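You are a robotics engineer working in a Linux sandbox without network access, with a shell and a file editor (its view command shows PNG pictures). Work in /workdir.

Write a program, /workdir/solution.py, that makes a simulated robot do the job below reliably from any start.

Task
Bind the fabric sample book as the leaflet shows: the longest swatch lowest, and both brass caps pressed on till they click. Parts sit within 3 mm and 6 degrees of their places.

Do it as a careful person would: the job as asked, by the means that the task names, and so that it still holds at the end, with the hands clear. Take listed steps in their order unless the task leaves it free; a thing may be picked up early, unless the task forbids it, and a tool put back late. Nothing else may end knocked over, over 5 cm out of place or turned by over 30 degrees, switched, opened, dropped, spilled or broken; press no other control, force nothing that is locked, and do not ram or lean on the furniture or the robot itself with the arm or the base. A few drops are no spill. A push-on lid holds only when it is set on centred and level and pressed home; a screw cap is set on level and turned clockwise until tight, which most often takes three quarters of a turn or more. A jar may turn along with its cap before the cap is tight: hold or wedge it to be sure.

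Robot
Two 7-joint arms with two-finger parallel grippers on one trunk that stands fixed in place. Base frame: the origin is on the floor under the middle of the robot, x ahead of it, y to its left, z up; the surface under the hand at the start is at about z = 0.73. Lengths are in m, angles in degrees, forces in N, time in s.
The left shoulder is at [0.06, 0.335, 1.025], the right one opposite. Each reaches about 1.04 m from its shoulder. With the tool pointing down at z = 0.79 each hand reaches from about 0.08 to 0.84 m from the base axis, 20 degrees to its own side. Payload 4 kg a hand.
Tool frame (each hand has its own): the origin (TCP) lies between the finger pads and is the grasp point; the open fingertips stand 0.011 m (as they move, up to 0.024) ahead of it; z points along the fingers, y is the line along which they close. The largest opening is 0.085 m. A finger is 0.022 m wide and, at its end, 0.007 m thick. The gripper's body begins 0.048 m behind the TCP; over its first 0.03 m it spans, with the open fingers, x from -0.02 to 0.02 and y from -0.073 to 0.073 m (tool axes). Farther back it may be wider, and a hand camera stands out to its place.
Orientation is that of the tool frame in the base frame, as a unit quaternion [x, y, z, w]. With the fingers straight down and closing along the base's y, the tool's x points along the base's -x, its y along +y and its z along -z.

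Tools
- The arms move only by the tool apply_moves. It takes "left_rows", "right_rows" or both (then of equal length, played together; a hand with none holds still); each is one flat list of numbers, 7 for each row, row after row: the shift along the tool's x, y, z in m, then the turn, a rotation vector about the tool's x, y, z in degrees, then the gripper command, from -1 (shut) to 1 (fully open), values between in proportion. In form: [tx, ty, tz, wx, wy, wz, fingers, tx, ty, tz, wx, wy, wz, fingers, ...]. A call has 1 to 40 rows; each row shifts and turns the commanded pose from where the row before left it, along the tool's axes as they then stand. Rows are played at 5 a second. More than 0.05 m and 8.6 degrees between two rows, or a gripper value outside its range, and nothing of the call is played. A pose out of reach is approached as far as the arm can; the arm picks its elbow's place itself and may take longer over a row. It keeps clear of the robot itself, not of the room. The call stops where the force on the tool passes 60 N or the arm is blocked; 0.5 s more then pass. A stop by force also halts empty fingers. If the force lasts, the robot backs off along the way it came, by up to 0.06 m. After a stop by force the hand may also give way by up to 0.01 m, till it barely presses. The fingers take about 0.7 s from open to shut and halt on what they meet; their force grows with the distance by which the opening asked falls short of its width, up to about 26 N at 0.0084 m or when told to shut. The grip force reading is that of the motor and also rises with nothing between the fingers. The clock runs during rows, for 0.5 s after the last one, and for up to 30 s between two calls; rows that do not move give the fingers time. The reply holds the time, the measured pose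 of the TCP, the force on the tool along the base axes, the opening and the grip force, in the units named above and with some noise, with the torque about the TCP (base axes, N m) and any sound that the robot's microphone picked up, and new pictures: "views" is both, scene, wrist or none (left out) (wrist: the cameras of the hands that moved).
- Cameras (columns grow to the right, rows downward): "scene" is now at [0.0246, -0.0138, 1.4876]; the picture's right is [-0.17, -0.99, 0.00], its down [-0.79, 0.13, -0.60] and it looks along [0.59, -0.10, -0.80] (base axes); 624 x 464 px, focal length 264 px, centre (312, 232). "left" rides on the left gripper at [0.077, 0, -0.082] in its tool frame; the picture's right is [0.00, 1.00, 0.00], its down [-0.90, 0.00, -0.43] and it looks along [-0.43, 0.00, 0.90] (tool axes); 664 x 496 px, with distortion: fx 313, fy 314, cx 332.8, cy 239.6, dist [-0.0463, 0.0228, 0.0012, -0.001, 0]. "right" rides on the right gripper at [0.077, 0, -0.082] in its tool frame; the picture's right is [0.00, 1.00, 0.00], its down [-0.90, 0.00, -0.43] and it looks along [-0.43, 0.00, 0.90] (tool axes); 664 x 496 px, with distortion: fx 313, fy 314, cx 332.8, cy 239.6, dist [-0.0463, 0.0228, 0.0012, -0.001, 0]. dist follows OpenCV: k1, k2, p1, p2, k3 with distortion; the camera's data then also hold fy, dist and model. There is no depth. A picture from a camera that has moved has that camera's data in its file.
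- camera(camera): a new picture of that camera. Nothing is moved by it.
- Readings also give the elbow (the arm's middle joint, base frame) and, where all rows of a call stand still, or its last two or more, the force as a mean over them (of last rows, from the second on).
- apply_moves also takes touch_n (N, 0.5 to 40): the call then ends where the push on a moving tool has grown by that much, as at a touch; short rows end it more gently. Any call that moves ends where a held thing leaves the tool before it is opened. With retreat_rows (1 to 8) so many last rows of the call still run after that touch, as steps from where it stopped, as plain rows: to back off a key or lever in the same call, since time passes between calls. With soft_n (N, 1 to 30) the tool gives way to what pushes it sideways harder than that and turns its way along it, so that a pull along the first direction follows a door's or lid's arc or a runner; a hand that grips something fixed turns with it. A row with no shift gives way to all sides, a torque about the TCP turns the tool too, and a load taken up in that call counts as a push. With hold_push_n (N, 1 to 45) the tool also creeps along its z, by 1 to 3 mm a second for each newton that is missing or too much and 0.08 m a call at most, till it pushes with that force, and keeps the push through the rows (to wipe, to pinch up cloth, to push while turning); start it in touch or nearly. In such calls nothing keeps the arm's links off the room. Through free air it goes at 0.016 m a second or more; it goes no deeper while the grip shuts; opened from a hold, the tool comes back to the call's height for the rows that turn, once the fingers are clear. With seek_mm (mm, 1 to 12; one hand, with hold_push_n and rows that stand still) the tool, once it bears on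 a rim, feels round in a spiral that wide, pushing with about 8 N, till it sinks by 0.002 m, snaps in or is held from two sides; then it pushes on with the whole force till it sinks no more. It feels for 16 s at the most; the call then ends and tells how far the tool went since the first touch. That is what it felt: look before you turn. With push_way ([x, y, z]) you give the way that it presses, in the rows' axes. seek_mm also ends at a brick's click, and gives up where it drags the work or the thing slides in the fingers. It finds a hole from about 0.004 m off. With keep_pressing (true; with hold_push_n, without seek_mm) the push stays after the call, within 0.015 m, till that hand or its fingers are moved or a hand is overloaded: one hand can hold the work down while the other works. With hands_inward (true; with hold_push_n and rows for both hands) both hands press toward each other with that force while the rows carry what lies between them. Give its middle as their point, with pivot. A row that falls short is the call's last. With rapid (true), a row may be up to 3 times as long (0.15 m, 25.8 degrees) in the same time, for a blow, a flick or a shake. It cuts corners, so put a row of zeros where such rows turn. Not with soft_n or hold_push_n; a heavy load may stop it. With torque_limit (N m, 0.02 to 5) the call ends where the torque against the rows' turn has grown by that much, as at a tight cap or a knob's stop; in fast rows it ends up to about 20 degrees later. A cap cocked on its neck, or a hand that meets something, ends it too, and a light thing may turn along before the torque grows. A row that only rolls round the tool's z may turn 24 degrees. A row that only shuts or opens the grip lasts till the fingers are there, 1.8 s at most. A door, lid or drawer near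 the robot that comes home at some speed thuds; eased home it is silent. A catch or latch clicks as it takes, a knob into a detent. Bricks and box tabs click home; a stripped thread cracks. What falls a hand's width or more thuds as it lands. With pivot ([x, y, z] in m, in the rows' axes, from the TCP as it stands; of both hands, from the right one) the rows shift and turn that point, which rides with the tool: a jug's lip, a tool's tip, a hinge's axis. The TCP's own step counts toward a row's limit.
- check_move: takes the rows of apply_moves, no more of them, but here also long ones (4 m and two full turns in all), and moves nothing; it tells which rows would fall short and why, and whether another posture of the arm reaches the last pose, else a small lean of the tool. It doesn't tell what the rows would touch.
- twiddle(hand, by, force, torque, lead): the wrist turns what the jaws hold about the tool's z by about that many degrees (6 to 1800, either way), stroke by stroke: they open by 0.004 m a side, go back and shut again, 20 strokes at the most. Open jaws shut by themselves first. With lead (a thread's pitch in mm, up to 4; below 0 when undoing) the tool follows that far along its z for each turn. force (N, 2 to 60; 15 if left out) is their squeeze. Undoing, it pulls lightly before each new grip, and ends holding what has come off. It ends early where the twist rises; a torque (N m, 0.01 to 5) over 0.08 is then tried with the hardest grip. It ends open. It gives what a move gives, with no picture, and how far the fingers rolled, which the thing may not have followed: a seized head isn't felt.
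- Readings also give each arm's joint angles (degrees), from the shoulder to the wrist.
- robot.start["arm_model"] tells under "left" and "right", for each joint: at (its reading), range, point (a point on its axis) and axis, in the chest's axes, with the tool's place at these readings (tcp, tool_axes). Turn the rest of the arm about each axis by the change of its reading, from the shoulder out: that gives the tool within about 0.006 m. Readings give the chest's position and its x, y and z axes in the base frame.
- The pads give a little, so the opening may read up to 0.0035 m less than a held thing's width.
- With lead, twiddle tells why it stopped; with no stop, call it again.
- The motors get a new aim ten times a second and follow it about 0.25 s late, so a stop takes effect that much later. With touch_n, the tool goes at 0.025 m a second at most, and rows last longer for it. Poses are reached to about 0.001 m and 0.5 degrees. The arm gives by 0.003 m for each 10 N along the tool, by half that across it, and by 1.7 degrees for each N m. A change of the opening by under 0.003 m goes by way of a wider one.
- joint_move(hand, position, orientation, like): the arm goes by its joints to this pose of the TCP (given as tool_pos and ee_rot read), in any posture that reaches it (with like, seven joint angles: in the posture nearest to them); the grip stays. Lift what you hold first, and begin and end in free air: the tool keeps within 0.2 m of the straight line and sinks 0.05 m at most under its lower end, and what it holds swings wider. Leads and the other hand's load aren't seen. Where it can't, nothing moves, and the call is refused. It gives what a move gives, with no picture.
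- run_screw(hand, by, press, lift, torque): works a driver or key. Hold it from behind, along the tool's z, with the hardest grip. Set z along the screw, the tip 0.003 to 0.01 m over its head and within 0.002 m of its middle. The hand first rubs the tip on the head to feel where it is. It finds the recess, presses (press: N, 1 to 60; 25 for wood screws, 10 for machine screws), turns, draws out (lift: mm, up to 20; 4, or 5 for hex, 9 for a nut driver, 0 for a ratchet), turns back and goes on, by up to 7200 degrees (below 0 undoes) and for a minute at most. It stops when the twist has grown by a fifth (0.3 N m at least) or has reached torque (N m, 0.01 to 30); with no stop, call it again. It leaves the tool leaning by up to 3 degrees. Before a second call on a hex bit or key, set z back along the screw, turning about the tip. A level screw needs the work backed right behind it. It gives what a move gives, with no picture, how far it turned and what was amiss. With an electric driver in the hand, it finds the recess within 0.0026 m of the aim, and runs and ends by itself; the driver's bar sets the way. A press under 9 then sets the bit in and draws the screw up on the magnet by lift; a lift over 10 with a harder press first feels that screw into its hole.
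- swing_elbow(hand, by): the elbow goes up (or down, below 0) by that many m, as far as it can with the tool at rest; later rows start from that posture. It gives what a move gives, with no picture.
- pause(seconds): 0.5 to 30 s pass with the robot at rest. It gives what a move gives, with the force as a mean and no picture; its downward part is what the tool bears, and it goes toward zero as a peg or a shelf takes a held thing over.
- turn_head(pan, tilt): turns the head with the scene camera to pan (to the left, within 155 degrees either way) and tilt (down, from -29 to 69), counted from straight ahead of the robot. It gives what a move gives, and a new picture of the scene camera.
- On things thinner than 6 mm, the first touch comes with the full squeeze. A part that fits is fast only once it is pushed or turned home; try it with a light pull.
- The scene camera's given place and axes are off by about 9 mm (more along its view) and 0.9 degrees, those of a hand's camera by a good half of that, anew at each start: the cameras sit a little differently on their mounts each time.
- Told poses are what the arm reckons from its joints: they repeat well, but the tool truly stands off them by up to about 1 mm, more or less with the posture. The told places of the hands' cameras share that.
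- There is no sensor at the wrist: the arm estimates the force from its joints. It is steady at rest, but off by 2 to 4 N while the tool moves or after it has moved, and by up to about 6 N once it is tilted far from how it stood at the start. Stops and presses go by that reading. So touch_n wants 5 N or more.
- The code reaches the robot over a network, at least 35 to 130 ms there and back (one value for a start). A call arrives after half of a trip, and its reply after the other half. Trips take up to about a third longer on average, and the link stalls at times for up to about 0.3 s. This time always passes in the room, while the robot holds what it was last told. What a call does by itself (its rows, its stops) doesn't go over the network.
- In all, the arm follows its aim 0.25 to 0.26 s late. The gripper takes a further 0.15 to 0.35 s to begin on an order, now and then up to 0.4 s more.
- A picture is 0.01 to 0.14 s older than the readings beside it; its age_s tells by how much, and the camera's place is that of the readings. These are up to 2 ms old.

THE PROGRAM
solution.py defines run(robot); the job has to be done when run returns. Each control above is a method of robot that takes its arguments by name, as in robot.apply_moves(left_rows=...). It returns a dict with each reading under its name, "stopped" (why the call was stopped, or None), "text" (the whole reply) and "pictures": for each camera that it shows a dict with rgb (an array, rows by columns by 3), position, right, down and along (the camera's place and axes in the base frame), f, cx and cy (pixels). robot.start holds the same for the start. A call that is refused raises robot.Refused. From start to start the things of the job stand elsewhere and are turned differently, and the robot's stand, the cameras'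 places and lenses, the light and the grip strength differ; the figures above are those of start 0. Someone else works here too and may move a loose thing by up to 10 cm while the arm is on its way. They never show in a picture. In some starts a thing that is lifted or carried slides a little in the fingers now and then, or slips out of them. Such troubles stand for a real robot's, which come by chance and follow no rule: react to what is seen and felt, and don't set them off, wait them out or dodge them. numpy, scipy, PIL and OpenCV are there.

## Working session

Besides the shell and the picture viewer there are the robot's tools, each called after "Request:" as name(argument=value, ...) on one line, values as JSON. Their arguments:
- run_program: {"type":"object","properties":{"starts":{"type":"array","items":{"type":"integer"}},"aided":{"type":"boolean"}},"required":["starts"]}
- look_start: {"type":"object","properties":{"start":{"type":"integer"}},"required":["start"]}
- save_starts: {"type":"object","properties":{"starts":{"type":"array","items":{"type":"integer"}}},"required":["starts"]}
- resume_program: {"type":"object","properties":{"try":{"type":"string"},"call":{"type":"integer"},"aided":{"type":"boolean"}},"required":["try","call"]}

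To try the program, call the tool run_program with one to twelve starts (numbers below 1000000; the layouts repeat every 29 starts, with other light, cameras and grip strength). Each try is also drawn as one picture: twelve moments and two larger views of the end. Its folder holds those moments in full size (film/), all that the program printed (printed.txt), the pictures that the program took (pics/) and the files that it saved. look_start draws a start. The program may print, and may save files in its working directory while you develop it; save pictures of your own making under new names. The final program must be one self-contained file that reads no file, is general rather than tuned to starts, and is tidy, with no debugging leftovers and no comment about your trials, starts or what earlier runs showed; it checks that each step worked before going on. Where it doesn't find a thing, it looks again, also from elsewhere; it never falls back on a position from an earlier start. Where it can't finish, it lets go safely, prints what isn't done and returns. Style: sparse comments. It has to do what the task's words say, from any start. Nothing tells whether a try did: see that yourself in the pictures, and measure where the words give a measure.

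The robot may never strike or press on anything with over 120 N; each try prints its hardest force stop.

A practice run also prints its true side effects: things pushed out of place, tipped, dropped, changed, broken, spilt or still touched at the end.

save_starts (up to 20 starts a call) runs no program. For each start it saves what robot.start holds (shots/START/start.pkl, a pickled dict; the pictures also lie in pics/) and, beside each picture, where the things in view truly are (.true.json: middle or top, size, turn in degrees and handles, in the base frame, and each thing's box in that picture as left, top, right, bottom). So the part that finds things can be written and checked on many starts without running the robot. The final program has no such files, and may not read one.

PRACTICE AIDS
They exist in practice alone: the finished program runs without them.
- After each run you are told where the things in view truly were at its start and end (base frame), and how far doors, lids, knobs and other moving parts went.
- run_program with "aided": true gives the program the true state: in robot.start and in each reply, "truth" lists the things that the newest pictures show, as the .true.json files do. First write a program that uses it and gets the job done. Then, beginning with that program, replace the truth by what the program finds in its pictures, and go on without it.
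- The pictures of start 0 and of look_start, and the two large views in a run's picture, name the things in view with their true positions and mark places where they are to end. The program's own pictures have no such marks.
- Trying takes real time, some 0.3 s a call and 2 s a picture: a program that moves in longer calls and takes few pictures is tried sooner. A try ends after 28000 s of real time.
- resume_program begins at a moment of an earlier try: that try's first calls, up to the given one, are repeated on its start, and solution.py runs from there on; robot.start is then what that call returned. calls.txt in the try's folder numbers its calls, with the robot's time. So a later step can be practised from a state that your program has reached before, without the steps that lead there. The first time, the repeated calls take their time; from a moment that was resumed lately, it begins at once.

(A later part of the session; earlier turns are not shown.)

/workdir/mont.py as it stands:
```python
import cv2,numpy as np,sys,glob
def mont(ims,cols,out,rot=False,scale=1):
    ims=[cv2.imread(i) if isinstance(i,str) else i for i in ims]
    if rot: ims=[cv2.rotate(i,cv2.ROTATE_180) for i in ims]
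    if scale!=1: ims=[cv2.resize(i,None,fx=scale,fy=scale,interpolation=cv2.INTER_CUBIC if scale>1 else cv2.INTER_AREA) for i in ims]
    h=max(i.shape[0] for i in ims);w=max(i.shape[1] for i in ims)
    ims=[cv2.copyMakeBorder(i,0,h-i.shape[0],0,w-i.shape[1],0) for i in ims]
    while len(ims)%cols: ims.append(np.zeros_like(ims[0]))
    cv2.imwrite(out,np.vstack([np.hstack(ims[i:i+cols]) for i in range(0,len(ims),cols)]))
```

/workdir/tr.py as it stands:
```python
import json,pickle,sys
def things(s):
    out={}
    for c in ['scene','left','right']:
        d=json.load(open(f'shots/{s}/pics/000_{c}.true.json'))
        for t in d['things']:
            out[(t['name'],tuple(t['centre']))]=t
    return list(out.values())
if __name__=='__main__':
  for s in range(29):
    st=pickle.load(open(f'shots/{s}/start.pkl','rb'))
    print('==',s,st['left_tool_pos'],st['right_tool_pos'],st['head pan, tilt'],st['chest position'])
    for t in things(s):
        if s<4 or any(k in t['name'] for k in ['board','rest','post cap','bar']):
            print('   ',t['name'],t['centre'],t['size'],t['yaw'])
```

```bash
cd /workdir && ls && ls runs && cat log.sh off.py dev.py build.sh && wc -l src/*.py
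```

```text
body.py
build.sh
cal0r.pkl
dev.py
ed.py
geo.py
lib0.py
log.sh
mont.py
off.py
pics
runs
shots
show.py
solution.py
src
start0
t1.py
t2.py
t3.py
t4.py
t5.py
t6.py
tr.py
v
002_start1
004_start0
005_start0
006_start0
007_start0
008_start0
009_start0
010_start0
011_start0
012_start1
012_start10
012_start11
012_start2
012_start3
012_start4
#!/bin/bash
sed -e 's/stopped in row [0-9]* ([a-z]* hand): //; s/the force on the tool changed by as much as was asked[^[]*/TOUCH /; s/; the commanded pose[^[]*/ /' /workdir/runs/$1_*/log.txt | cut -c1-${2:-170}
import pickle,glob,numpy as np,cv2,sys,types,json
from scipy.spatial.transform import Rotation
from mont import mont
from tr import things
S=types.ModuleType('S')
exec(compile(''.join(open(f).read() for f in sorted(glob.glob('/workdir/src/[a-z]_*.py'))),'S','exec'),S.__dict__)
def startview(s,h):
    st=pickle.load(open(f'shots/{s}/start.pkl','rb'))
    return S.View(st['pictures'][h],S.frame(st[h+'_tool_pos'],turn=Rotation.from_quat(st[h+'_ee_rot'])),st[h+'_gripper_width'],np.zeros(6))
def oldview(f,mount=np.zeros(6)):
    o=pickle.load(open(f,'rb')); p=list(o['pictures'].values())[0]
    return S.View(p,S.frame(o['tool'][0],turn=Rotation.from_quat(o['tool'][1])),o['width'],mount)
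def truepose(t):
    a=t['yaw']+90; c=np.array(t['centre'],float)
    if 'swatch' in t['name']: return S.frame(c,a)@S.frame([t['size'][1]/2-0.013,0,-0.002])
    if 'board' in t['name']: return S.frame(c,a)@S.frame([0.07,0,-0.018])
    if 'bar' in t['name']: return S.frame(c,a)@S.frame([0,0,-0.004])
    return S.frame(c,a)@S.frame([0,0,-0.0063])
def bgr(v): return np.ascontiguousarray(v.picture['rgb'][:,:,::-1])
def overlay(v,pose,outlines,centre=None,half=30,scale=8,reach=1.5,img=None):
    im=bgr(v) if img is None else img
    c=v.project(pose[:3,3]) if centre is None else v.project(np.array(centre))
    M=np.array([[scale,0,(half-c[0])*scale],[0,scale,(half-c[1])*scale]],float)
    out=cv2.warpAffine(im,M,(2*half*scale,2*half*scale),flags=cv2.INTER_CUBIC)
    for o in outlines:
        pts,n,e,st=S.seek_edges(v,pose,o,reach*0.001)
        if not len(pts): continue
        for a,b,s in zip(v.project(S.carry(pose,pts)),e,st):
            cv2.circle(out,tuple(np.round(M@[*a,1]).astype(int)),2,(0,255,0),-1)
            if s>0.25: cv2.circle(out,tuple(np.round(M@[*b,1]).astype(int)),1,(0,0,255),-1)
    return out
def loadv(run,n):
    d=pickle.load(open(glob.glob(f'/workdir/runs/{run}_*/v{n:03d}.pkl')[0],'rb')); p=dict(d['pic']); p['rgb']=cv2.imdecode(d['png'],1)
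    v=S.View(p,d['tool'],d['width'],d['mount']); v.d=d; return v
def part(name): return [p for p in S.LAYERS+[S.CAP,S.BOARD] if name in p.name][0]
def dd(P): return f"{np.round(P[:3,3]*1000,1)} {np.round(Rotation.from_matrix(P[:3,:3]).as_euler('ZYX',degrees=True),1)}"
np.set_printoptions(suppress=True)


# ---- development logging ----
import pickle as _pk, time as _tm
_T = {"n": 0, "truth": {}}
_LOG = open("log.txt", "w", buffering=1)
_print = print
def _log(*a): _print(*a, file=_LOG)
def print(*a): _print(*a); _log(*a)
def _d(P):
    return f"{np.round(P[:3, 3] * 1000, 1)} {np.round(rotation(P).as_euler('ZYX', degrees=True), 1)}"
class _Robot:
    def __init__(s, r): s.r = r; s.start = r.start; s.Refused = r.Refused; s.calls = 0
    def apply_moves(s, **k):
        o = s.r.apply_moves(**k); s.calls += 1
        h = "left" if "left_rows" in k else "right"
        ex = [l for l in o["text"].splitlines() if l.startswith("heard") or "short" in l]
        if o["stopped"] or ex or "hold_push_n" in k:
            _log(f"  [{s.calls}] {h} stop={'TOUCH' if 'as was asked' in (o['stopped'] or '') else (o['stopped'] or '')[:110]} {[e[:150] for e in ex]} at {o[h + '_tool_pos']} F={o[h + '_force']} w={o[h + '_gripper_width']}")
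        _T["clock"] = o["clock"]
        return o
    def camera(s, **k):
        o = s.r.camera(**k); s.calls += 1; _T["last"] = o.get("truth", []); _T["call"] = s.calls
        return o
_look = Hand.look
def look(self):
    v = _look(self); _T["n"] += 1
    import inspect
    who = inspect.stack()[1].function
    ok, jpg = cv2.imencode(".png", np.asarray(v.picture["rgb"]))
    _pk.dump(dict(pic={k: x for k, x in v.picture.items() if k != "rgb"}, png=jpg, tool=v.tool, width=v.width, mount=self.mount, table=self.table, truth=_T["last"], held=self.held, load=self.load and self.load.name, who=who), open(f"v{_T['n']:03d}.pkl", "wb"))
    _log(f" v{_T['n']} [{_T['call']}] {self.side} {who} t={_T['clock']}")
    return v
Hand.look = look
def _wrap(cls, name, show):
    f = getattr(cls, name)
    def g(self, *a, **k):
        r = f(self, *a, **k); _log("   ", name, show(self, r, *a)); return r
    setattr(cls, name, g)
def _tr(key):
    return [(t["centre"], t["yaw"] + 90, t.get("tilt")) for t in _T["last"] if key.split()[-1 if "swatch" not in key else 0] in t["name"] and "leg" not in t["name"]]
_wrap(Binder, "adopt", lambda s, r, h, v, m, t: f"{h.side} {np.round(m[:3]*1000,1)} {np.round(np.degrees(m[3:]),2)} table {t:.4f} known {[(p.name.split()[0], len(x)) for p, x in s.lying.items()]} board {s.board is not None and _d(s.board)}")
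_wrap(Binder, "approach", lambda s, r, p, se: f"{p.name} {r.hand.side} {_d(r.lying)} ang {np.round(r.hand.angles(r.tool))} open {r.opening:.3f} back {r.back:.3f} truth {_tr(p.name)}")
_wrap(Binder, "see_load", lambda s, r, v: f"slid {r[0]*1000:.1f} tipped {r[1]:.1f} at {_d(v.tool @ s.hand.held)} truth {_tr(s.hand.load.name)}")
_wrap(Binder, "find_posts", lambda s, r, v, *a: f"{r} {a} {_d(s.board)}")
_wrap(Binder, "misfit", lambda s, r, v, p: f"{r if r is None else round(r*1000,1)}")
_wrap(Hand, "feel", lambda s, r, g, *a: f"short {r*1000:.1f} off {np.round((s.pose - g)[:2, 3]*1000, 1)}")
_run = run
def run(robot):
    np.set_printoptions(suppress=True)
    t0 = _tm.process_time(); r = _Robot(robot)
    _run(r); print("calls", r.calls, "pictures", _T["n"], "cpu", round(_tm.process_time() - t0), "clock", _T["clock"])
#!/bin/bash
cd /workdir; cat src/[a-z]_*.py > solution.py
[ "$1" = final ] || cat dev.py >> solution.py
python -c "import ast;ast.parse(open('solution.py').read())" && python -m pyflakes solution.py 2>/dev/null; wc -l solution.py
  122 src/a_geom.py
   87 src/b_view.py
  133 src/c_fit.py
  131 src/d_find.py
   82 src/e_know.py
  165 src/f_hand.py
   66 src/g_plan.py
  395 src/h_job.py
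 1181 total
```

```bash
cd /workdir && cat src/a_geom.py src/b_view.py src/c_fit.py src/d_find.py
```

```text
"""Binds the fabric sample book: seven swatches, longest first, the clamp bar, two snap caps."""
import itertools
import re
from collections import namedtuple

import cv2
import numpy as np
from scipy.ndimage import maximum_filter1d
from scipy.optimize import least_squares
from scipy.spatial.transform import Rotation

MM = 0.001
UP = np.array([0.0, 0.0, 1.0])
NOMINAL_TABLE = 0.73
CLEAR_HEIGHT = 70 * MM

# The kit. A plate's frame lies midway between its holes, on its underside, with x toward the
# header's end; the board's lies between the posts on its top; a cap's lies in its mouth.
Part = namedtuple("Part", "name front back half low high tint")


def swatch(name, length, tint):
    return Part(name + " swatch", 13 * MM, (13 - length) * MM, 25 * MM, 0.0, 4.5 * MM, tint)


# A tint is the logarithm of the fabric's colour over that of the white header card.
SWATCHES = [
    swatch("blue", 160, (-1.07, -0.92, -0.58)),
    swatch("yellow", 143, (-0.25, -0.46, -1.06)),
    swatch("green", 126, (-1.20, -0.81, -0.97)),
    swatch("pink", 109, (-0.18, -0.47, -0.40)),
    swatch("grey", 92, (-0.70, -0.66, -0.58)),
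    swatch("red", 75, (-0.46, -1.15, -1.13)),
    swatch("teal", 58, (-1.33, -0.70, -0.59)),
]
BAR = Part("clamp bar", 14 * MM, -14 * MM, 29 * MM, 0.0, 8 * MM, None)
BOARD = Part("back board", 18 * MM, -158 * MM, 35 * MM, -12 * MM, 0.0, None)
CAP = Part("post cap", 7.4 * MM, -7.4 * MM, 7.4 * MM, 0.0, 13 * MM, None)
LAYERS = SWATCHES + [BAR]
HEADER = 13 * MM
HOLES = np.array([[0, 15, 0], [0, -15, 0]]) * MM
HOLE_RADIUS = 3.5 * MM
BAR_ROUNDING = 0.25 * MM
REST_HEIGHT = 12 * MM
POST_HEIGHT = 48 * MM
POST_SHAPE = np.array([(39.5, 3.0), (44.0, 3.0), (46.5, 2.4), (48.0, 1.5)]) * MM
CAP_SHAPE = np.array([(0.0, 7.4), (10.5, 7.4), (12.0, 6.3), (13.0, 3.0)]) * MM

# A finger's sections: distance from its tip, half width and thickness.
FINGER = np.array([(0, 11, 7), (19, 11, 11), (36, 14, 14), (45, 19, 31), (75, 19, 36)]) * MM


def frame(pos=(0, 0, 0), yaw=0.0, turn=None):
    pose = np.eye(4)
    pose[:3, :3] = (Rotation.from_euler("z", yaw, degrees=True) if turn is None else turn).as_matrix()
    pose[:3, 3] = pos
    return pose


def carry(pose, points):
    return np.asarray(points) @ pose[:3, :3].T + pose[:3, 3]


def shifted(pose, by):
    return frame(by) @ pose


def inverse(pose):
    return np.linalg.inv(pose)


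def rotation(pose):
    return Rotation.from_matrix(pose[:3, :3])


def yaw_of(pose):
    return float(np.degrees(np.arctan2(pose[1, 0], pose[0, 0])))


def tilt_of(pose):
    return float(np.degrees(np.arccos(np.clip(pose[2, 2], -1, 1))))


def wrap(angle, period=360.0):
    return (angle + period / 2) % period - period / 2


def gap(one, other):
    return float(np.linalg.norm(one[:3, 3] - other[:3, 3]))


def angle_between(one, other):
    return float(np.degrees((rotation(one).inv() * rotation(other)).magnitude()))


def grid(xs, ys, zs):
    return np.array(list(itertools.product(xs, ys, zs)), float)


def circle(radius, count):
    angles = np.arange(count) * 2 * np.pi / count
    return radius * np.stack([np.cos(angles), np.sin(angles), 0 * angles], 1)


def corners_of(part):
    return grid((part.back, part.front), (-part.half, part.half), (part.low, part.high))


def finger_reach(width):
    """How far the fingertips stand ahead of the TCP; they swing on a parallel linkage."""
    return 11 * MM + 0.965 * (np.sqrt(0.0571 ** 2 - (width / 2 - 4.9 * MM) ** 2) - 0.043)


def finger_boxes(width):
    """Corner points of convex pieces that cover both fingers, in the tool frame."""
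    tip, boxes = finger_reach(width), []
    for side in (1, -1):
        rings = [grid((-x, x), (side * width / 2, side * (width / 2 + y)), [tip - z]) for z, x, y in FINGER]
        boxes += [np.vstack(pair) for pair in zip(rings, rings[1:])]
    return boxes


class View:
    """One picture of a hand camera, with the correction of its mount."""

    def __init__(self, picture, tool, width, mount):
        self.picture, self.tool, self.width = picture, tool, width
        axes = np.array([picture["right"], picture["down"], picture["along"]]).T
        self.told = frame(picture["position"], turn=Rotation.from_matrix(axes))
        self.rgb = cv2.GaussianBlur(np.asarray(picture["rgb"], np.float32), (0, 0), 0.7)
        self.colour = np.log(self.rgb + 10)
        self.brass = self.colour[..., 1] - self.colour[..., 2]
        self.set_mount(mount)

    def set_mount(self, mount):
        self.pose = self.mounted(mount)
        self.eye = self.pose[:3, 3]
        self.clear = np.ones(self.brass.shape, np.float32)
        self.clear[:3] = self.clear[-3:] = self.clear[:, :3] = self.clear[:, -3:] = 0
        body = grid((-0.02, 0.02), (-0.073, 0.073), (-0.075, -0.046))
        for box in finger_boxes(self.width) + [body]:
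            self.paint(self.clear, carry(self.tool, box))
        if not np.any(mount):
            self.clear = cv2.erode(self.clear, np.ones((15, 15), np.uint8))

    def mounted(self, mount):
        return self.told @ frame(mount[:3], turn=Rotation.from_rotvec(mount[3:]))

    def paint(self, mask, points):
        """Blanks the convex outline of these points."""
        hull = cv2.convexHull(np.round(self.project(points, lens=False)).astype(np.int32))
        cv2.fillConvexPoly(mask, hull, 0)

    def project(self, points, pose=None, lens=True):
        pose, pic = self.pose if pose is None else pose, self.picture
        local = (points - pose[:3, 3]) @ pose[:3, :3]
        depth = np.maximum(local[..., 2], 0.01)
        x, y = local[..., 0] / depth, local[..., 1] / depth
        k1, k2, p1, p2, k3 = pic.get("dist", (0,) * 5)
        r2 = np.minimum(x * x + y * y, 2.0 if lens else 1.0)
        gain = 1 + r2 * (k1 + r2 * (k2 + r2 * k3))
        x, y = (x * gain + 2 * p1 * x * y + p2 * (r2 + 2 * x * x), y * gain + p1 * (r2 + 2 * y * y) + 2 * p2 * x * y)
        return np.stack([pic["f"] * x + pic["cx"], pic.get("fy", pic["f"]) * y + pic["cy"]], -1)

    def pixel_size(self, point):
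        return float(np.linalg.norm(point - self.eye)) / self.picture["f"]

    def read(self, image, pixels):
        flat = np.asarray(pixels, np.float32).reshape(-1, pixels.shape[-2], 2)
        values = cv2.remap(image, flat, None, cv2.INTER_LINEAR, borderMode=cv2.BORDER_REPLICATE)
        return values.reshape(pixels.shape[:-1] + image.shape[2:])

    def look_up(self, image, points):
        """The image's values at those of the points that are in sight."""
        pixels = self.project(points)
        return self.read(image, pixels)[self.read(self.clear, pixels) > 0.99]

    def raised(self, point, height):
        """The point at this height on the line of sight through the given one."""
        return self.eye + (point - self.eye) * (height - self.eye[2]) / (point[2] - self.eye[2])


class Plan:
    """A view redrawn from straight above, true to scale at one height."""

    def __init__(self, view, height, cell):
        self.cell, self.height = cell, height
        span = min(1.25 * (view.eye[2] - height), 0.45)
        self.corner = view.eye[:2] - span
        steps = np.arange(int(2 * span / cell)) * cell
        points = np.stack(np.broadcast_arrays(self.corner[0] + steps[None], self.corner[1] + steps[:, None], height), -1)
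        pixels = view.project(points)
        self.colour, self.brass = view.read(view.colour, pixels), view.read(view.brass, pixels)
        self.clear = (view.read(view.clear, pixels) > 0.99).astype(np.uint8)

    def point(self, column, row):
        return np.array([self.corner[0] + column * self.cell, self.corner[1] + row * self.cell, self.height])

    def ring(self, image, radius, count):
        return np.stack([np.roll(image, (int(round(y)), int(round(x))), (0, 1))
                         for x, y, _ in circle(radius / self.cell, count)])

    def peaks(self, score, floor, apart, most):
        size = int(apart / self.cell) | 1
        rows, columns = np.nonzero((score > floor) & (score >= cv2.dilate(score, np.ones((size, size), np.uint8))))
        order = np.argsort(-score[rows, columns])[:most]
        return [(self.point(columns[i], rows[i]), float(score[rows[i], columns[i]])) for i in order]


# An outline is a function of (pose, view). It gives points in the part's frame and the outward
# directions there in the picture, and whether the edge is one of brass.
def plate_outline(plate):
    corners = np.array([(plate.front, -plate.half), (plate.front, plate.half),
                        (plate.back, plate.half), (plate.back, -plate.half)])
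    if plate is BAR:
        corners -= np.sign(corners) * BAR_ROUNDING

    def line(start, end, z):
        length = np.linalg.norm(end - start)
        along = (end - start) / length
        steps = np.linspace(3 * MM, length - 3 * MM, int(np.clip(length / (3 * MM), 8, 28)))[:, None]
        return np.c_[start + steps * along, np.full(len(steps), z)], np.tile([*along, 0], (len(steps), 1))

    def outline(pose, view):
        eye, pieces = carry(inverse(pose), view.eye), []
        for start, end in zip(corners, np.roll(corners, -1, 0)):
            facing = (eye[:2] - start) @ [end[1] - start[1], start[0] - end[0]] > 0
            pieces.append(line(start, end, plate.low if facing else plate.high))
        if plate.tint is not None:
            pieces.append(line(np.array([-HEADER, plate.half]), np.array([-HEADER, -plate.half]), plate.high))
        # A hole shows by its bore in white card, and by its chamfer in dark wood.
        rim = circle(1.0, 12)
        ring = 4.3 * MM * rim + UP * plate.high if plate is BAR else HOLE_RADIUS * rim + UP * plate.high / 2
        pieces += [(hole + ring, np.cross(UP, rim)) for hole in HOLES if plate is not BOARD]
        points, along = (np.vstack(part) for part in zip(*pieces))
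        step = view.project(carry(pose, points + MM * along)) - view.project(carry(pose, points))
        return points, np.c_[-step[:, 1], step[:, 0]] / np.linalg.norm(step, axis=1)[:, None], False

    return outline


def brass_outline(shape, at=(0, 0, 0)):
    surface = np.vstack([circle(radius, 48) + UP * z for z, radius in shape]) + at
    directions = circle(1.0, 32)[:, :2]

    def outline(pose, view):
        outermost = np.argmax(view.project(carry(pose, surface)) @ directions.T, 0)
        return surface[outermost], directions, True

    return outline


def post_outline(hole):
    whole = brass_outline(POST_SHAPE, hole)

    def outline(pose, view):
        points, normals, _ = whole(pose, view)
        foot, top = view.project(carry(pose, hole + np.outer(POST_SHAPE[[0, -1], 0], UP)))
        keep = normals @ (top - foot) > -0.2 * np.linalg.norm(top - foot) - 1.3
        return points[keep], normals[keep], True

    return outline


def seek_edges(view, pose, outline, reach):
    """Looks across the outline for edges. Gives the points, normals, edge pixels and their strengths."""
    points, normals, brass = outline(pose, view)
    world = carry(pose, points)
    pixels = view.project(world)
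    seen = view.read(view.clear, pixels) > 0.99
    if not seen.any():
        return points[:0], normals[:0], pixels[:0], np.zeros(0)
    points, normals, pixels = points[seen], normals[seen], pixels[seen]
    span = max(reach / view.pixel_size(world[seen].mean(0)), 2.0)
    steps = np.arange(-int(2 * span) - 3, int(2 * span) + 4) / 2
    lines = pixels[:, None] + steps[None, :, None] * normals[:, None]
    sideways = normals[:, None, ::-1] * [1, -1]
    profile = np.mean([view.read(view.rgb, lines + k * sideways) for k in (-1, 0, 1)], 0)
    change = np.linalg.norm(profile[:, :-4] - profile[:, 4:], axis=2)
    level = np.linalg.norm(profile, axis=2).mean(1) + 25
    if brass:
        # Highlights make edges inside the brass; only those where the brass ends are kept.
        inside = np.maximum.accumulate(view.read(view.brass, lines)[:, ::-1], 1)[:, ::-1]
        inside = np.minimum(inside, inside[:, -1:] + 0.6)
        fall = inside[:, :-4] - inside[:, 4:]
        change = fall * level[:, None] if reach > 2 * MM else change * np.clip(maximum_filter1d(fall, 3) / 0.2, 0, 1)
    steps = steps[2:-2]
    inner = change[:, 1:-1]
    peaks = np.where((inner >= change[:, :-2]) & (inner >= change[:, 2:]), inner, 0)
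    best = np.argmax(np.tanh(peaks / (0.25 * level[:, None])) * np.exp(-0.5 * (steps[1:-1] / span) ** 2), 1)
    rows = np.arange(len(points))
    before, at, after = (change[rows, best + k] for k in range(3))
    offset = steps[best + 1] + np.clip(0.25 * (before - after) / np.minimum(before - 2 * at + after, -1e-6), -0.5, 0.5)
    strength = np.clip((peaks[rows, best] / level - 0.04) / 0.08, 0, 1)
    return points, normals, pixels + offset[:, None] * normals, strength


def nudged(pose, change):
    moved = pose.copy()
    moved[:3, :3] = Rotation.from_rotvec(change[3:]).as_matrix() @ pose[:3, :3]
    moved[:3, 3] += change[:3]
    return moved


def slack(level, height, tilt, yaw):
    """How far a guessed pose may be off, in mm and degrees."""
    return np.r_[np.array([level, level, height]) * MM, np.radians([tilt, tilt, yaw])]


Fit = namedtuple("Fit", "pose score count")


def fit(outlines, guess, views, sigma, reaches=(4, 2.5, 1.5, 1)):
    """Lays the outlines on the edges in the views. The score is the share of points that lie on one."""
    change = np.zeros(6)
    for reach in reaches:
        pose = nudged(guess, change)
        found = [(view, *seek_edges(view, pose, outline, reach * MM)) for view in views for outline in outlines]
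        strength = np.concatenate([item[4] for item in found])
        if len(strength) < 8:
            return Fit(guess, 0.0, 0)
        pixel = np.concatenate([np.full(len(item[4]), item[0].pixel_size(pose[:3, 3])) for item in found])

        def misses(trial, found=found):
            moved = nudged(guess, trial)
            return np.concatenate([((view.project(carry(moved, points)) - edges) * normals).sum(1)
                                   for view, points, normals, edges, _ in found])

        miss = misses(change)
        slope = np.stack([(misses(change + 1e-5 * axis) - miss) / 1e-5 for axis in np.eye(6)], 1)
        step = np.zeros(6)
        for share in (1.0, 0.6, 0.4, 0.3, 0.3):
            scale = np.maximum(share * reach * MM / pixel, 0.6)
            weight = strength / (1 + ((miss + slope @ step) / scale) ** 2) ** 2
            step = -np.linalg.solve(slope.T @ (weight[:, None] * slope) + np.diag(sigma ** -2.0),
                                    slope.T @ (weight * miss) + change / sigma ** 2)
        change = change + step
    brass = outlines[0](pose, views[0])[2]
    on_edge = np.abs(miss + slope @ step) < np.maximum((0.9 if brass else 0.6) * MM / pixel, 1.0)
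    return Fit(nudged(guess, change), float(np.mean(on_edge * (strength > 0.25))), len(strength))


def hole_pixel(view, point):
    """The middle of the dark hole near this point of a header, or None."""
    pixel, radius = view.project(point), HOLE_RADIUS / view.pixel_size(point)
    steps = np.arange(-2.0, 2.01, 0.1) * radius
    offsets = np.stack(np.meshgrid(steps, steps), -1)
    distance = np.linalg.norm(offsets, axis=2) / radius
    for _ in range(3):
        if view.read(view.clear, pixel + offsets).min() < 0.99:
            return None
        light = view.read(view.rgb, pixel + offsets).mean(2)
        white, dark = np.median(light[distance > 1.6]), np.percentile(light[distance < 1.0], 60)
        if dark > 0.8 * white:
            return None
        weight = np.clip((0.88 * white - light) / (0.88 * white - dark), 0, 1) * (distance < 1.7)
        pixel = pixel + (weight[..., None] * offsets).sum((0, 1)) / weight.sum()
    return pixel


def fabric_tint(view, pose):
    """The fabric's tint, if an even white card and an even cloth lie where the pose says."""
    card = np.vstack([grid((-9, 9), (-20, -12, -4, 4, 12, 20), [4.5]), grid([0], (-6, 0, 6), [4.5])])
    card = view.look_up(view.colour, carry(pose, card * MM))
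    stripes = [view.look_up(view.colour, carry(pose, grid(np.arange(-40, -17, 2.2), [y], [4.5]) * MM))
               for y in range(-18, 19, 3)]
    cloth = np.array([np.median(stripe, 0) for stripe in stripes if len(stripe) > 3])
    if len(card) < 8 or len(cloth) < 5:
        return None
    white, colour = np.median(card, 0), np.median(cloth, 0)
    uneven = np.percentile(np.ptp(cloth - colour, axis=1), 85)
    if np.percentile(np.abs(card - white).max(1), 85) > 0.25 or uneven > 0.15:
        return None
    return colour - white


def name_swatch(tint):
    """The swatch that has this tint, or None, and how doubtful that is."""
    if tint is None:
        return None, np.inf
    misses = tint - np.array([plate.tint for plate in SWATCHES])
    shade = misses.mean(1)
    misses = np.hypot(np.linalg.norm(misses - shade[:, None], axis=1), 0.4 * shade)
    first, second = np.argsort(misses)[:2]
    doubt = misses[first] / misses[second]
    return (SWATCHES[first], doubt) if doubt < 0.7 and misses[first] < 0.45 else (None, np.inf)


def swatch_guesses(view, table):
    """All headers in the view, as (part, pose): two dark holes the right way apart, with fabric to one side."""
    plan = Plan(view, table + REST_HEIGHT + 2 * MM, MM)
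    light = cv2.GaussianBlur(plan.colour.mean(2), (0, 0), 1.0)
    ring = plan.ring(light, 7 * MM, 12)
    score = (1.5 * ring.min(0) - 0.5 * ring.max(0) - light) * cv2.erode(plan.clear, np.ones((11, 11), np.uint8))
    holes = []
    for point, _ in plan.peaks(score, 0.08, 9 * MM, 60):
        pixel = hole_pixel(view, point)
        if pixel is not None:
            slope = (view.project(point + MM * np.eye(3)[:2]) - view.project(point)).T
            holes.append(point + MM * np.r_[np.linalg.solve(slope, pixel - view.project(point)), 0])
    guesses = []
    for left, right in itertools.combinations(holes, 2):
        scale = np.linalg.norm(left - right) / np.linalg.norm(HOLES[0] - HOLES[1])
        if not 0.85 < scale < 1.35:
            continue
        middle = (left + right) / 2
        if abs(scale - 1) > 0.025:
            middle = view.eye + (middle - view.eye) / scale
        ways = [frame(middle - UP * 2 * MM, np.degrees(np.arctan2(*(left - right)[1::-1])) + turn) for turn in (90, -90)]
        named = [(*name_swatch(fabric_tint(view, pose)), pose) for pose in ways]
        plate, _, pose = min(named, key=lambda item: item[1])
        if plate:
            guesses.append((plate, pose))
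    return guesses


def dark_rectangles(view, plate, height, most=6):
    """Poses at which the plate's outline lies on edges that are darker inside, best first."""
    cell = 1.5 * MM
    plan = Plan(view, height, cell)
    light = cv2.GaussianBlur(plan.colour[..., 1], (0, 0), 0.7)
    clear = cv2.erode(plan.clear, np.ones((5, 5), np.uint8)).astype(np.float32)
    slopes = [cv2.Sobel(light, cv2.CV_32F, *order, scale=0.25) for order in ((1, 0), (0, 1))]
    length, width = (plate.front - plate.back) / cell, 2 * plate.half / cell
    size = light.shape[::-1]
    best, best_yaw = np.zeros_like(light), np.zeros_like(light)
    for yaw in np.arange(0, 180, 2.0 if plate is BOARD else 5.0):
        turn = cv2.getRotationMatrix2D((size[0] / 2, size[1] / 2), yaw, 1.0)
        cos, sin = np.cos(np.radians(yaw)), np.sin(np.radians(yaw))
        seen = cv2.warpAffine(clear, turn, size)
        sides = []
        for slope, axis, half, box in ((cos * slopes[0] + sin * slopes[1], 1, length / 2, (1, int(width - 3) | 1)),
                                       (cos * slopes[1] - sin * slopes[0], 0, width / 2, (int(length - 3) | 1, 1))):
            slope = cv2.warpAffine(slope.astype(np.float32), turn, size)
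            for sign in (1, -1):
                edge = np.clip(sign * slope / 0.15, -0.5, 1) * seen + 0.25 * (1 - seen)
                edge = cv2.dilate(cv2.blur(edge, box), np.ones((3, 3), np.uint8))
                sides.append(np.roll(edge, -sign * int(round(half)), axis))
        score = cv2.warpAffine(0.6 * np.mean(sides, 0) + 0.4 * np.min(sides, 0), turn, size, flags=cv2.WARP_INVERSE_MAP)
        best_yaw[score > best] = yaw
        best = np.maximum(best, score)
    poses = []
    for point, _ in plan.peaks(cv2.GaussianBlur(best, (0, 0), 0.8), 0.3, 15 * MM, most):
        column, row = np.round((point[:2] - plan.corner) / cell).astype(int)
        poses.append(frame(point - UP * plate.high, best_yaw[row, column]))
    return poses


def walnut_share(view, pose, plate):
    """The share of the plate's rim that has the dull red-brown of the board and the bar."""
    rim = grid(np.linspace(plate.back + 4 * MM, plate.front - 4 * MM, 9), (4 * MM - plate.half, plate.half - 4 * MM), [plate.high])
    colour = view.look_up(view.colour, carry(pose, rim))
    if len(colour) < 4:
        return 0.0
    red, yellow = colour[:, 0] - colour[:, 1], colour[:, 1] - colour[:, 2]
    return float(np.mean((red - yellow > 0.07) & (red > 0.12) & (red < 0.75)))


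def brass_at(view, points):
    values = view.look_up(view.brass, np.atleast_2d(points))
    return float(np.median(values)) if len(values) else None


def cap_guesses(view, table):
    """Places of brass blobs of a cap's size that stand free."""
    plan = Plan(view, table + 8 * MM, 1.5 * MM)
    filled = cv2.morphologyEx(plan.brass, cv2.MORPH_CLOSE, np.ones((5, 5), np.uint8))
    core = cv2.GaussianBlur(np.minimum(filled, np.median(plan.brass) + 0.7), (0, 0), 3.0)
    around = np.sort(plan.ring(cv2.GaussianBlur(plan.brass, (0, 0), 1.0), 15 * MM, 16), 0)[-4]
    score = (core - around) * cv2.erode(plan.clear, np.ones((9, 9), np.uint8))
    return [(point - UP * 8 * MM, value) for point, value in plan.peaks(score, 0.2, 18 * MM, 8)]
```

```bash
cd /workdir && cat src/e_know.py src/f_hand.py src/g_plan.py
```

```text
def outline_of(part):
    return brass_outline(CAP_SHAPE) if part is CAP else plate_outline(part)


def looks_like(view, pose, part):
    """Whether the colours at this pose are the part's."""
    if part is CAP:
        return True
    if part in SWATCHES:
        return name_swatch(fabric_tint(view, pose))[0] is part
    return walnut_share(view, pose, part) > 0.55


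def refit(view, part, guesses, sigma):
    """The best fit of the part near one of the guesses, or None. The earlier guesses are the likelier."""
    best, bar = None, 0.55
    for guess, reaches in [(guesses[0], (1.5, 1, 1))] + [(guess, (4, 2.5, 1.5, 1)) for guess in guesses]:
        result = fit([outline_of(part)], guess, [view], sigma, reaches)
        if result.score > bar and result.count > 15 and looks_like(view, result.pose, part):
            best, bar = result, result.score + 0.04
            if best.score > 0.9:
                break
    return best


def see_swatches(view, table):
    """All swatches in the view, as (part, fit)."""
    found = []
    for plate, pose in swatch_guesses(view, table):
        result = refit(view, plate, [pose], slack(3, 5, 3, 3))
        if result:
            found.append((plate, result))
    return found


def see_bars(view, table):
    found = []
    for pose in dark_rectangles(view, BAR, table + REST_HEIGHT + BAR.high / 2):
        result = refit(view, BAR, [shifted(pose, UP * BAR.high / 2)], slack(3, 6, 2, 4))
        if result and result.score > 0.6 and result.count > 28:
            found.append(result)
    return found


def fit_posts(view, board, capped=()):
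    """The board's pose from its two posts, or None."""
    seat = UP * sum(part.high for part in LAYERS)
    outlines = [brass_outline(CAP_SHAPE, hole + seat) if index in capped else post_outline(hole)
                for index, hole in enumerate(HOLES)]
    for shift in sorted(grid(*[(0, -0.005, 0.005)] * 2, [0]), key=np.linalg.norm):
        result = fit(outlines, shifted(board, shift), [view], slack(3, 0.3, 0.1, 3))
        if result.score > 0.7 and result.count > 24:
            return result
    return None


def see_boards(view, table, capped=()):
    found = []
    for pose in dark_rectangles(view, BOARD, table - BOARD.low, 3):
        for turn in (0, 180):
            guess = pose @ frame(yaw=turn) @ frame((-(BOARD.front + BOARD.back) / 2, 0, 0))
            result = fit([plate_outline(BOARD)], guess, [view], slack(3, 1, 0.3, 2))
            if result.score > 0.45 and result.count > 45 and looks_like(view, result.pose, BOARD):
                posts = fit_posts(view, result.pose, capped)
                if posts:
                    found.append(Fit(frame(posts.pose[:3, 3], yaw_of(result.pose)), result.score, result.count))
    return found


def see_caps(view, table):
    found = [refit(view, CAP, [frame(point)], slack(3, 0.5, 1, 1)) for point, _ in cap_guesses(view, table)]
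    return [result for result in found if result and result.score > 0.65 and result.count > 20]


def levelled(view, pose, table):
    """The pose without the fit's small errors, if the part lies flat on a rest or on the table."""
    for height in (table + REST_HEIGHT, table):
        if tilt_of(pose) < 4 and abs(pose[2, 3] - height) < 3 * MM:
            return frame(view.raised(pose[:3, 3], height), yaw_of(pose))
    return pose


class Trouble(Exception):
    """A step did not work out."""


def attitude(heading, lean, roll=0.0):
    """Fingers down and leaning toward the heading; the camera is on the heading's side."""
    return Rotation.from_euler("ZYX", [heading, -lean, 180 + roll], degrees=True)


class Hand:
    def __init__(self, robot, side):
        self.robot, self.side = robot, side
        self.outward = 1 if side == "left" else -1
        self.shoulder = np.array([0.06, 0.335 * self.outward, robot.start["chest position"][2]])
        self.note(robot.start)
        self.opening = self.width
        self.mount, self.table = np.zeros(6), NOMINAL_TABLE
        self.camera = inverse(self.pose) @ View(robot.start["pictures"][side], self.pose, self.width, self.mount).pose
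        self.load, self.held = None, None
        self.clicked, self.lag = False, 0.0

    def note(self, reply):
        self.pose = frame(reply[self.side + "_tool_pos"], turn=Rotation.from_quat(reply[self.side + "_ee_rot"]))
        self.width = reply[self.side + "_gripper_width"]

    def angles(self, pose):
        """Heading, lean and roll, with the heading counted within the wrist's range."""
        heading, pitch, roll = (rotation(pose) * attitude(0, 0).inv()).as_euler("ZYX", degrees=True)
        middle = -35 * self.outward
        return np.array([middle + wrap(heading - middle), -pitch, roll])

    def strain(self, pose):
        """Zero for a pose within easy reach, over 1 for one out of reach."""
        stretch = np.linalg.norm(carry(pose, [0, 0, -0.3095]) - self.shoulder)
        twist = abs(self.angles(pose)[0] + 35 * self.outward)
        return max(0.0, (stretch - 0.68) / 0.045, (0.36 - stretch) / 0.06, (twist - 140) / 25)

    def lowest(self, pose):
        """The height of the lowest corner of the fingers and of their load."""
        width = min(self.opening, self.width)
        points = grid((-0.011, 0.011), (-width / 2 - 0.007, width / 2 + 0.007), [finger_reach(width)])
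        if self.load:
            points = np.vstack([points, carry(self.held, corners_of(self.load))])
        return carry(pose, points)[:, 2].min()

    def play(self, rows, **options):
        """Plays the rows and tells whether they were stopped."""
        fingers = float(np.clip(2 * self.opening / 0.085 - 1, -1, 1))
        for first in range(0, len(rows), 40):
            flat = [float(value) for row in rows[first:first + 40] for value in (*row, fingers)]
            try:
                reply = self.robot.apply_moves(**{self.side + "_rows": flat}, **options)
            except self.robot.Refused as refusal:
                raise Trouble(f"a move was refused: {refusal}") from refusal
            self.note(reply)
            self.clicked |= bool(re.search(r"heard:.*(snap|click)", reply["text"]))
            if self.load and not self.grips(self.load):
                name, self.load = self.load.name, None
                raise Trouble(f"the {name} slipped out of the fingers")
            if reply["stopped"]:
                return True
        return False

    def grips(self, part):
        return self.width > max(2 * part.half - 3 * MM, 0.008)

    def step(self, goal, stride=0.04, wait=1, **options):
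        aim, self.lag = shifted(self.pose, -UP * self.lag), 0.0
        start, end = self.angles(aim), self.angles(goal)
        count = int(max(gap(aim, goal) / stride, np.abs(end - start).sum() / 8)) + 1
        way = [frame(aim[:3, 3] + share * (goal - aim)[:3, 3], turn=attitude(*(start + share * (end - start))))
               for share in np.linspace(0, 1, count + 1)]
        steps = [inverse(before) @ after for before, after in zip(way, way[1:])]
        rows = [np.r_[step[:3, 3], np.degrees(rotation(step).as_rotvec())] for step in steps]
        return self.play(rows + [np.zeros(6)] * wait, **options)

    def move(self, goal, within=4 * MM, stride=0.04):
        """Goes to the pose through free air, and corrects until it is there."""
        for _ in range(4):
            stopped = self.step(goal, stride)
            if not stopped and gap(self.pose, goal) < within and angle_between(self.pose, goal) < within / MM:
                return
            if stopped:
                break
        if gap(self.pose, goal) > 5 * MM or angle_between(self.pose, goal) > 4:
            raise Trouble(f"the {self.side} arm did not get where it should")

    def feel(self, goal, force=6):
        """Goes down toward the pose until it touches; gives how far it stayed short."""
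        stopped = self.step(goal, 0.02, 0, touch_n=force)
        short = self.pose[2, 3] - goal[2, 3]
        self.lag = short if short > 1 * MM and not stopped else 0.0
        return short

    def wriggle(self):
        rim = np.vstack([np.zeros(3), circle(1.2 * MM, 6), [1.2 * MM, 0, 0], np.zeros(3)])
        self.play([np.r_[step, 0, 0, 0] for step in np.diff(rim, axis=0) @ self.pose[:3, :3]])

    def press(self, force):
        down = self.pose[:3, :3].T @ -UP
        self.play([np.zeros(6)] * 10, hold_push_n=force, push_way=[float(value) for value in down])

    def set_fingers(self, opening):
        self.opening = opening
        self.play([np.zeros(6)])

    def let_go(self, opening):
        self.load = None
        self.set_fingers(opening)

    def above(self, pose):
        """The pose, raised if need be till the fingers and their load clear the posts."""
        return shifted(pose, UP * max(self.table + CLEAR_HEIGHT - self.lowest(pose), 0))

    def rise(self):
        if gap(self.above(self.pose), self.pose) > 3 * MM:
            self.move(self.above(self.pose), stride=0.02)

    def travel(self, goal, opening=None, within=4 * MM):
        self.rise()
        self.opening = self.opening if opening is None else opening
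        self.move(self.above(goal), within)

    def park(self):
        home = frame([0.42, 0.40 * self.outward, self.table + 0.24], turn=attitude(0, 20))
        if gap(self.pose, home) > 0.02 or angle_between(self.pose, home) > 10:
            self.travel(home, within=0.01)

    def viewpoint(self, target, distance, heading, lean):
        """The tool's pose from which the camera looks at the target."""
        pose = frame(turn=attitude(heading, lean))
        return shifted(pose, target - carry(pose @ self.camera, [0, 0, distance]))

    def look(self):
        picture = self.robot.camera(camera=self.side)["pictures"][self.side]
        return View(picture, self.pose, self.width + (5 * MM if self.load else 0), self.mount)


def calibrate(views, table, doubt):
    """The camera's true mount and the table's height, from header holes seen in several views."""
    sightings, places = [], {}
    for view in views:
        for plate, found in see_swatches(view, table):
            holes = carry(found.pose, HOLES + UP * plate.high)
            pixels = [hole_pixel(view, hole) for hole in holes]
            steep = view.eye[2] - table > np.linalg.norm((view.eye - holes[0])[:2])
            if steep and all(pixel is not None for pixel in pixels):
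                places.setdefault(plate, np.r_[found.pose[:2, 3], np.radians(yaw_of(found.pose))])
                sightings.append((view, list(places).index(plate), np.array(pixels)))
    if len(sightings) < len(places) + 6 or len({id(view) for view, _, _ in sightings}) < 3:
        return None

    def misses(trial):
        holes = [carry(frame([x, y, trial[6] + REST_HEIGHT + SWATCHES[0].high], np.degrees(yaw)), HOLES)
                 for x, y, yaw in trial[7:].reshape(-1, 3)]
        seen = [view.project(holes[index], view.mounted(trial[:6])) - pixels for view, index, pixels in sightings]
        return np.r_[np.ravel(seen), 0.3 * trial[:6] / slack(8, 8, 1, 1), 0.3 * (trial[6] - table) / doubt]

    values = np.r_[np.zeros(6), table, np.ravel(list(places.values()))]
    for loss in ("soft_l1", "cauchy"):
        result = least_squares(misses, values, loss=loss, f_scale=0.5, x_scale="jac", max_nfev=30)
        values = result.x
    return (values[:6], values[6]) if np.median(np.abs(result.fun)) < 0.6 else None


Grasp = namedtuple("Grasp", "hand part lying tool opening back")


def hold(part, lean, back, depth):
    """The tool's pose in the part's frame: gripping that far behind its origin, and that far under it."""
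    sin, cos = np.sin(np.radians(lean)), np.cos(np.radians(lean))
    lead = np.sign(sin) * min(17 * MM * abs(sin), 11 * MM * cos - 3.5 * MM)
    tip = frame([lead - back, 0, 11 * MM * abs(sin) - depth], turn=attitude(0, lean))
    return tip @ frame([0, 0, -finger_reach(2 * part.half)])


def rim_points(part, pose):
    """Points along the part's upper rim."""
    if part is CAP:
        return carry(pose, circle(CAP.half, 8) + UP * CAP.high)
    xs, ys = np.linspace(part.back, part.front, 20), np.linspace(-part.half, part.half, 8)
    return carry(pose, np.vstack([grid(xs, ys[[0, -1]], [part.high]), grid(xs[[0, -1]], ys, [part.high])]))


def clearance(tool, opening, closed, points):
    """How near the hand comes to the points as it goes down to the pose and closes."""
    x, y, z = carry(inverse(tool), np.vstack([points - UP * rise for rise in (0, 0.015, 0.03, 0.045)])).T
    back = finger_reach(closed) - z
    half, thick = (np.interp(back, FINGER[:, 0], FINGER[:, k]) for k in (1, 2))
    fingers = np.max([np.abs(x) - half, np.abs(y) - opening / 2 - thick, closed / 2 - np.abs(y), -back], 0)
    body = np.max([np.abs(x) - 0.022, np.abs(y) - 0.073, z + 0.048], 0)
    return float(min(fingers.min(), body.min()))


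def grasp_choices(part, disturbed):
    """The turns about the vertical, the grip places, the openings and the depth that suit a part."""
    if part is CAP:
        return range(-180, 180, 20), [0.0], [30 * MM, 24 * MM], -2 * MM
    openings = 2 * part.half + np.array([16, 10, 6]) * MM
    if part is BAR:
        return (0, 180), [0.0], openings, 0.0 if disturbed else 1 * MM
    return [0], np.arange(15 * MM, 0.8 * -part.back, 10 * MM), openings, 0.0 if disturbed else 3 * MM


def choose_grasp(hands, part, lying, seats, obstacles, disturbed, tried):
    """The arm and grip that reach both the part and one of its seats, with the most room."""
    turns, backs, openings, depth = grasp_choices(part, disturbed)
    near = obstacles[np.linalg.norm((obstacles - lying[:3, 3])[:, :2], axis=1) < 0.2]
    near, best = np.vstack([near, lying[:3, 3] - UP]), (np.inf, None)
    for hand, lean, back, turn in itertools.product(hands, (20, 27, 13, 34, 6, 41, 0), backs, turns):
        pose, grip = lying @ frame(yaw=turn), hold(part, lean, back, depth)
        tool = pose @ grip
        tips = grid((-0.011, 0.011), (-part.half - 0.012, part.half + 0.012), [finger_reach(2 * part.half)])
        tool = shifted(tool, UP * max(hand.table + 0.7 * MM - carry(tool, tips)[:, 2].min(), 0))
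        strain = max(hand.strain(tool), min(hand.strain(seat @ grip) for seat in seats))
        heading, slant, _ = hand.angles(tool)
        cost = (3 * strain ** 2 + abs(lean - 20) / 14 + abs(back - backs[0]) / 0.04 + abs(heading) / 300
                + abs(tool[1, 3] - hand.shoulder[1]) + max(abs(slant - 20) - 25, 0) / 5
                + sum(gap(tool, other) < 8 * MM for other in tried))
        if strain > 1 or cost > best[0]:
            continue
        for rank, opening in enumerate(openings):
            room = clearance(tool, opening, 2 * part.half, near)
            total = cost + 0.5 * rank + max(5 * MM - room, 0) / (1.5 * MM) + 5 * (room < 0)
            if total < best[0]:
                best = total, Grasp(hand, part, pose, tool, opening, back)
    if best[1] is None:
        raise Trouble(f"the {part.name} is out of reach")
    return best[1]
```

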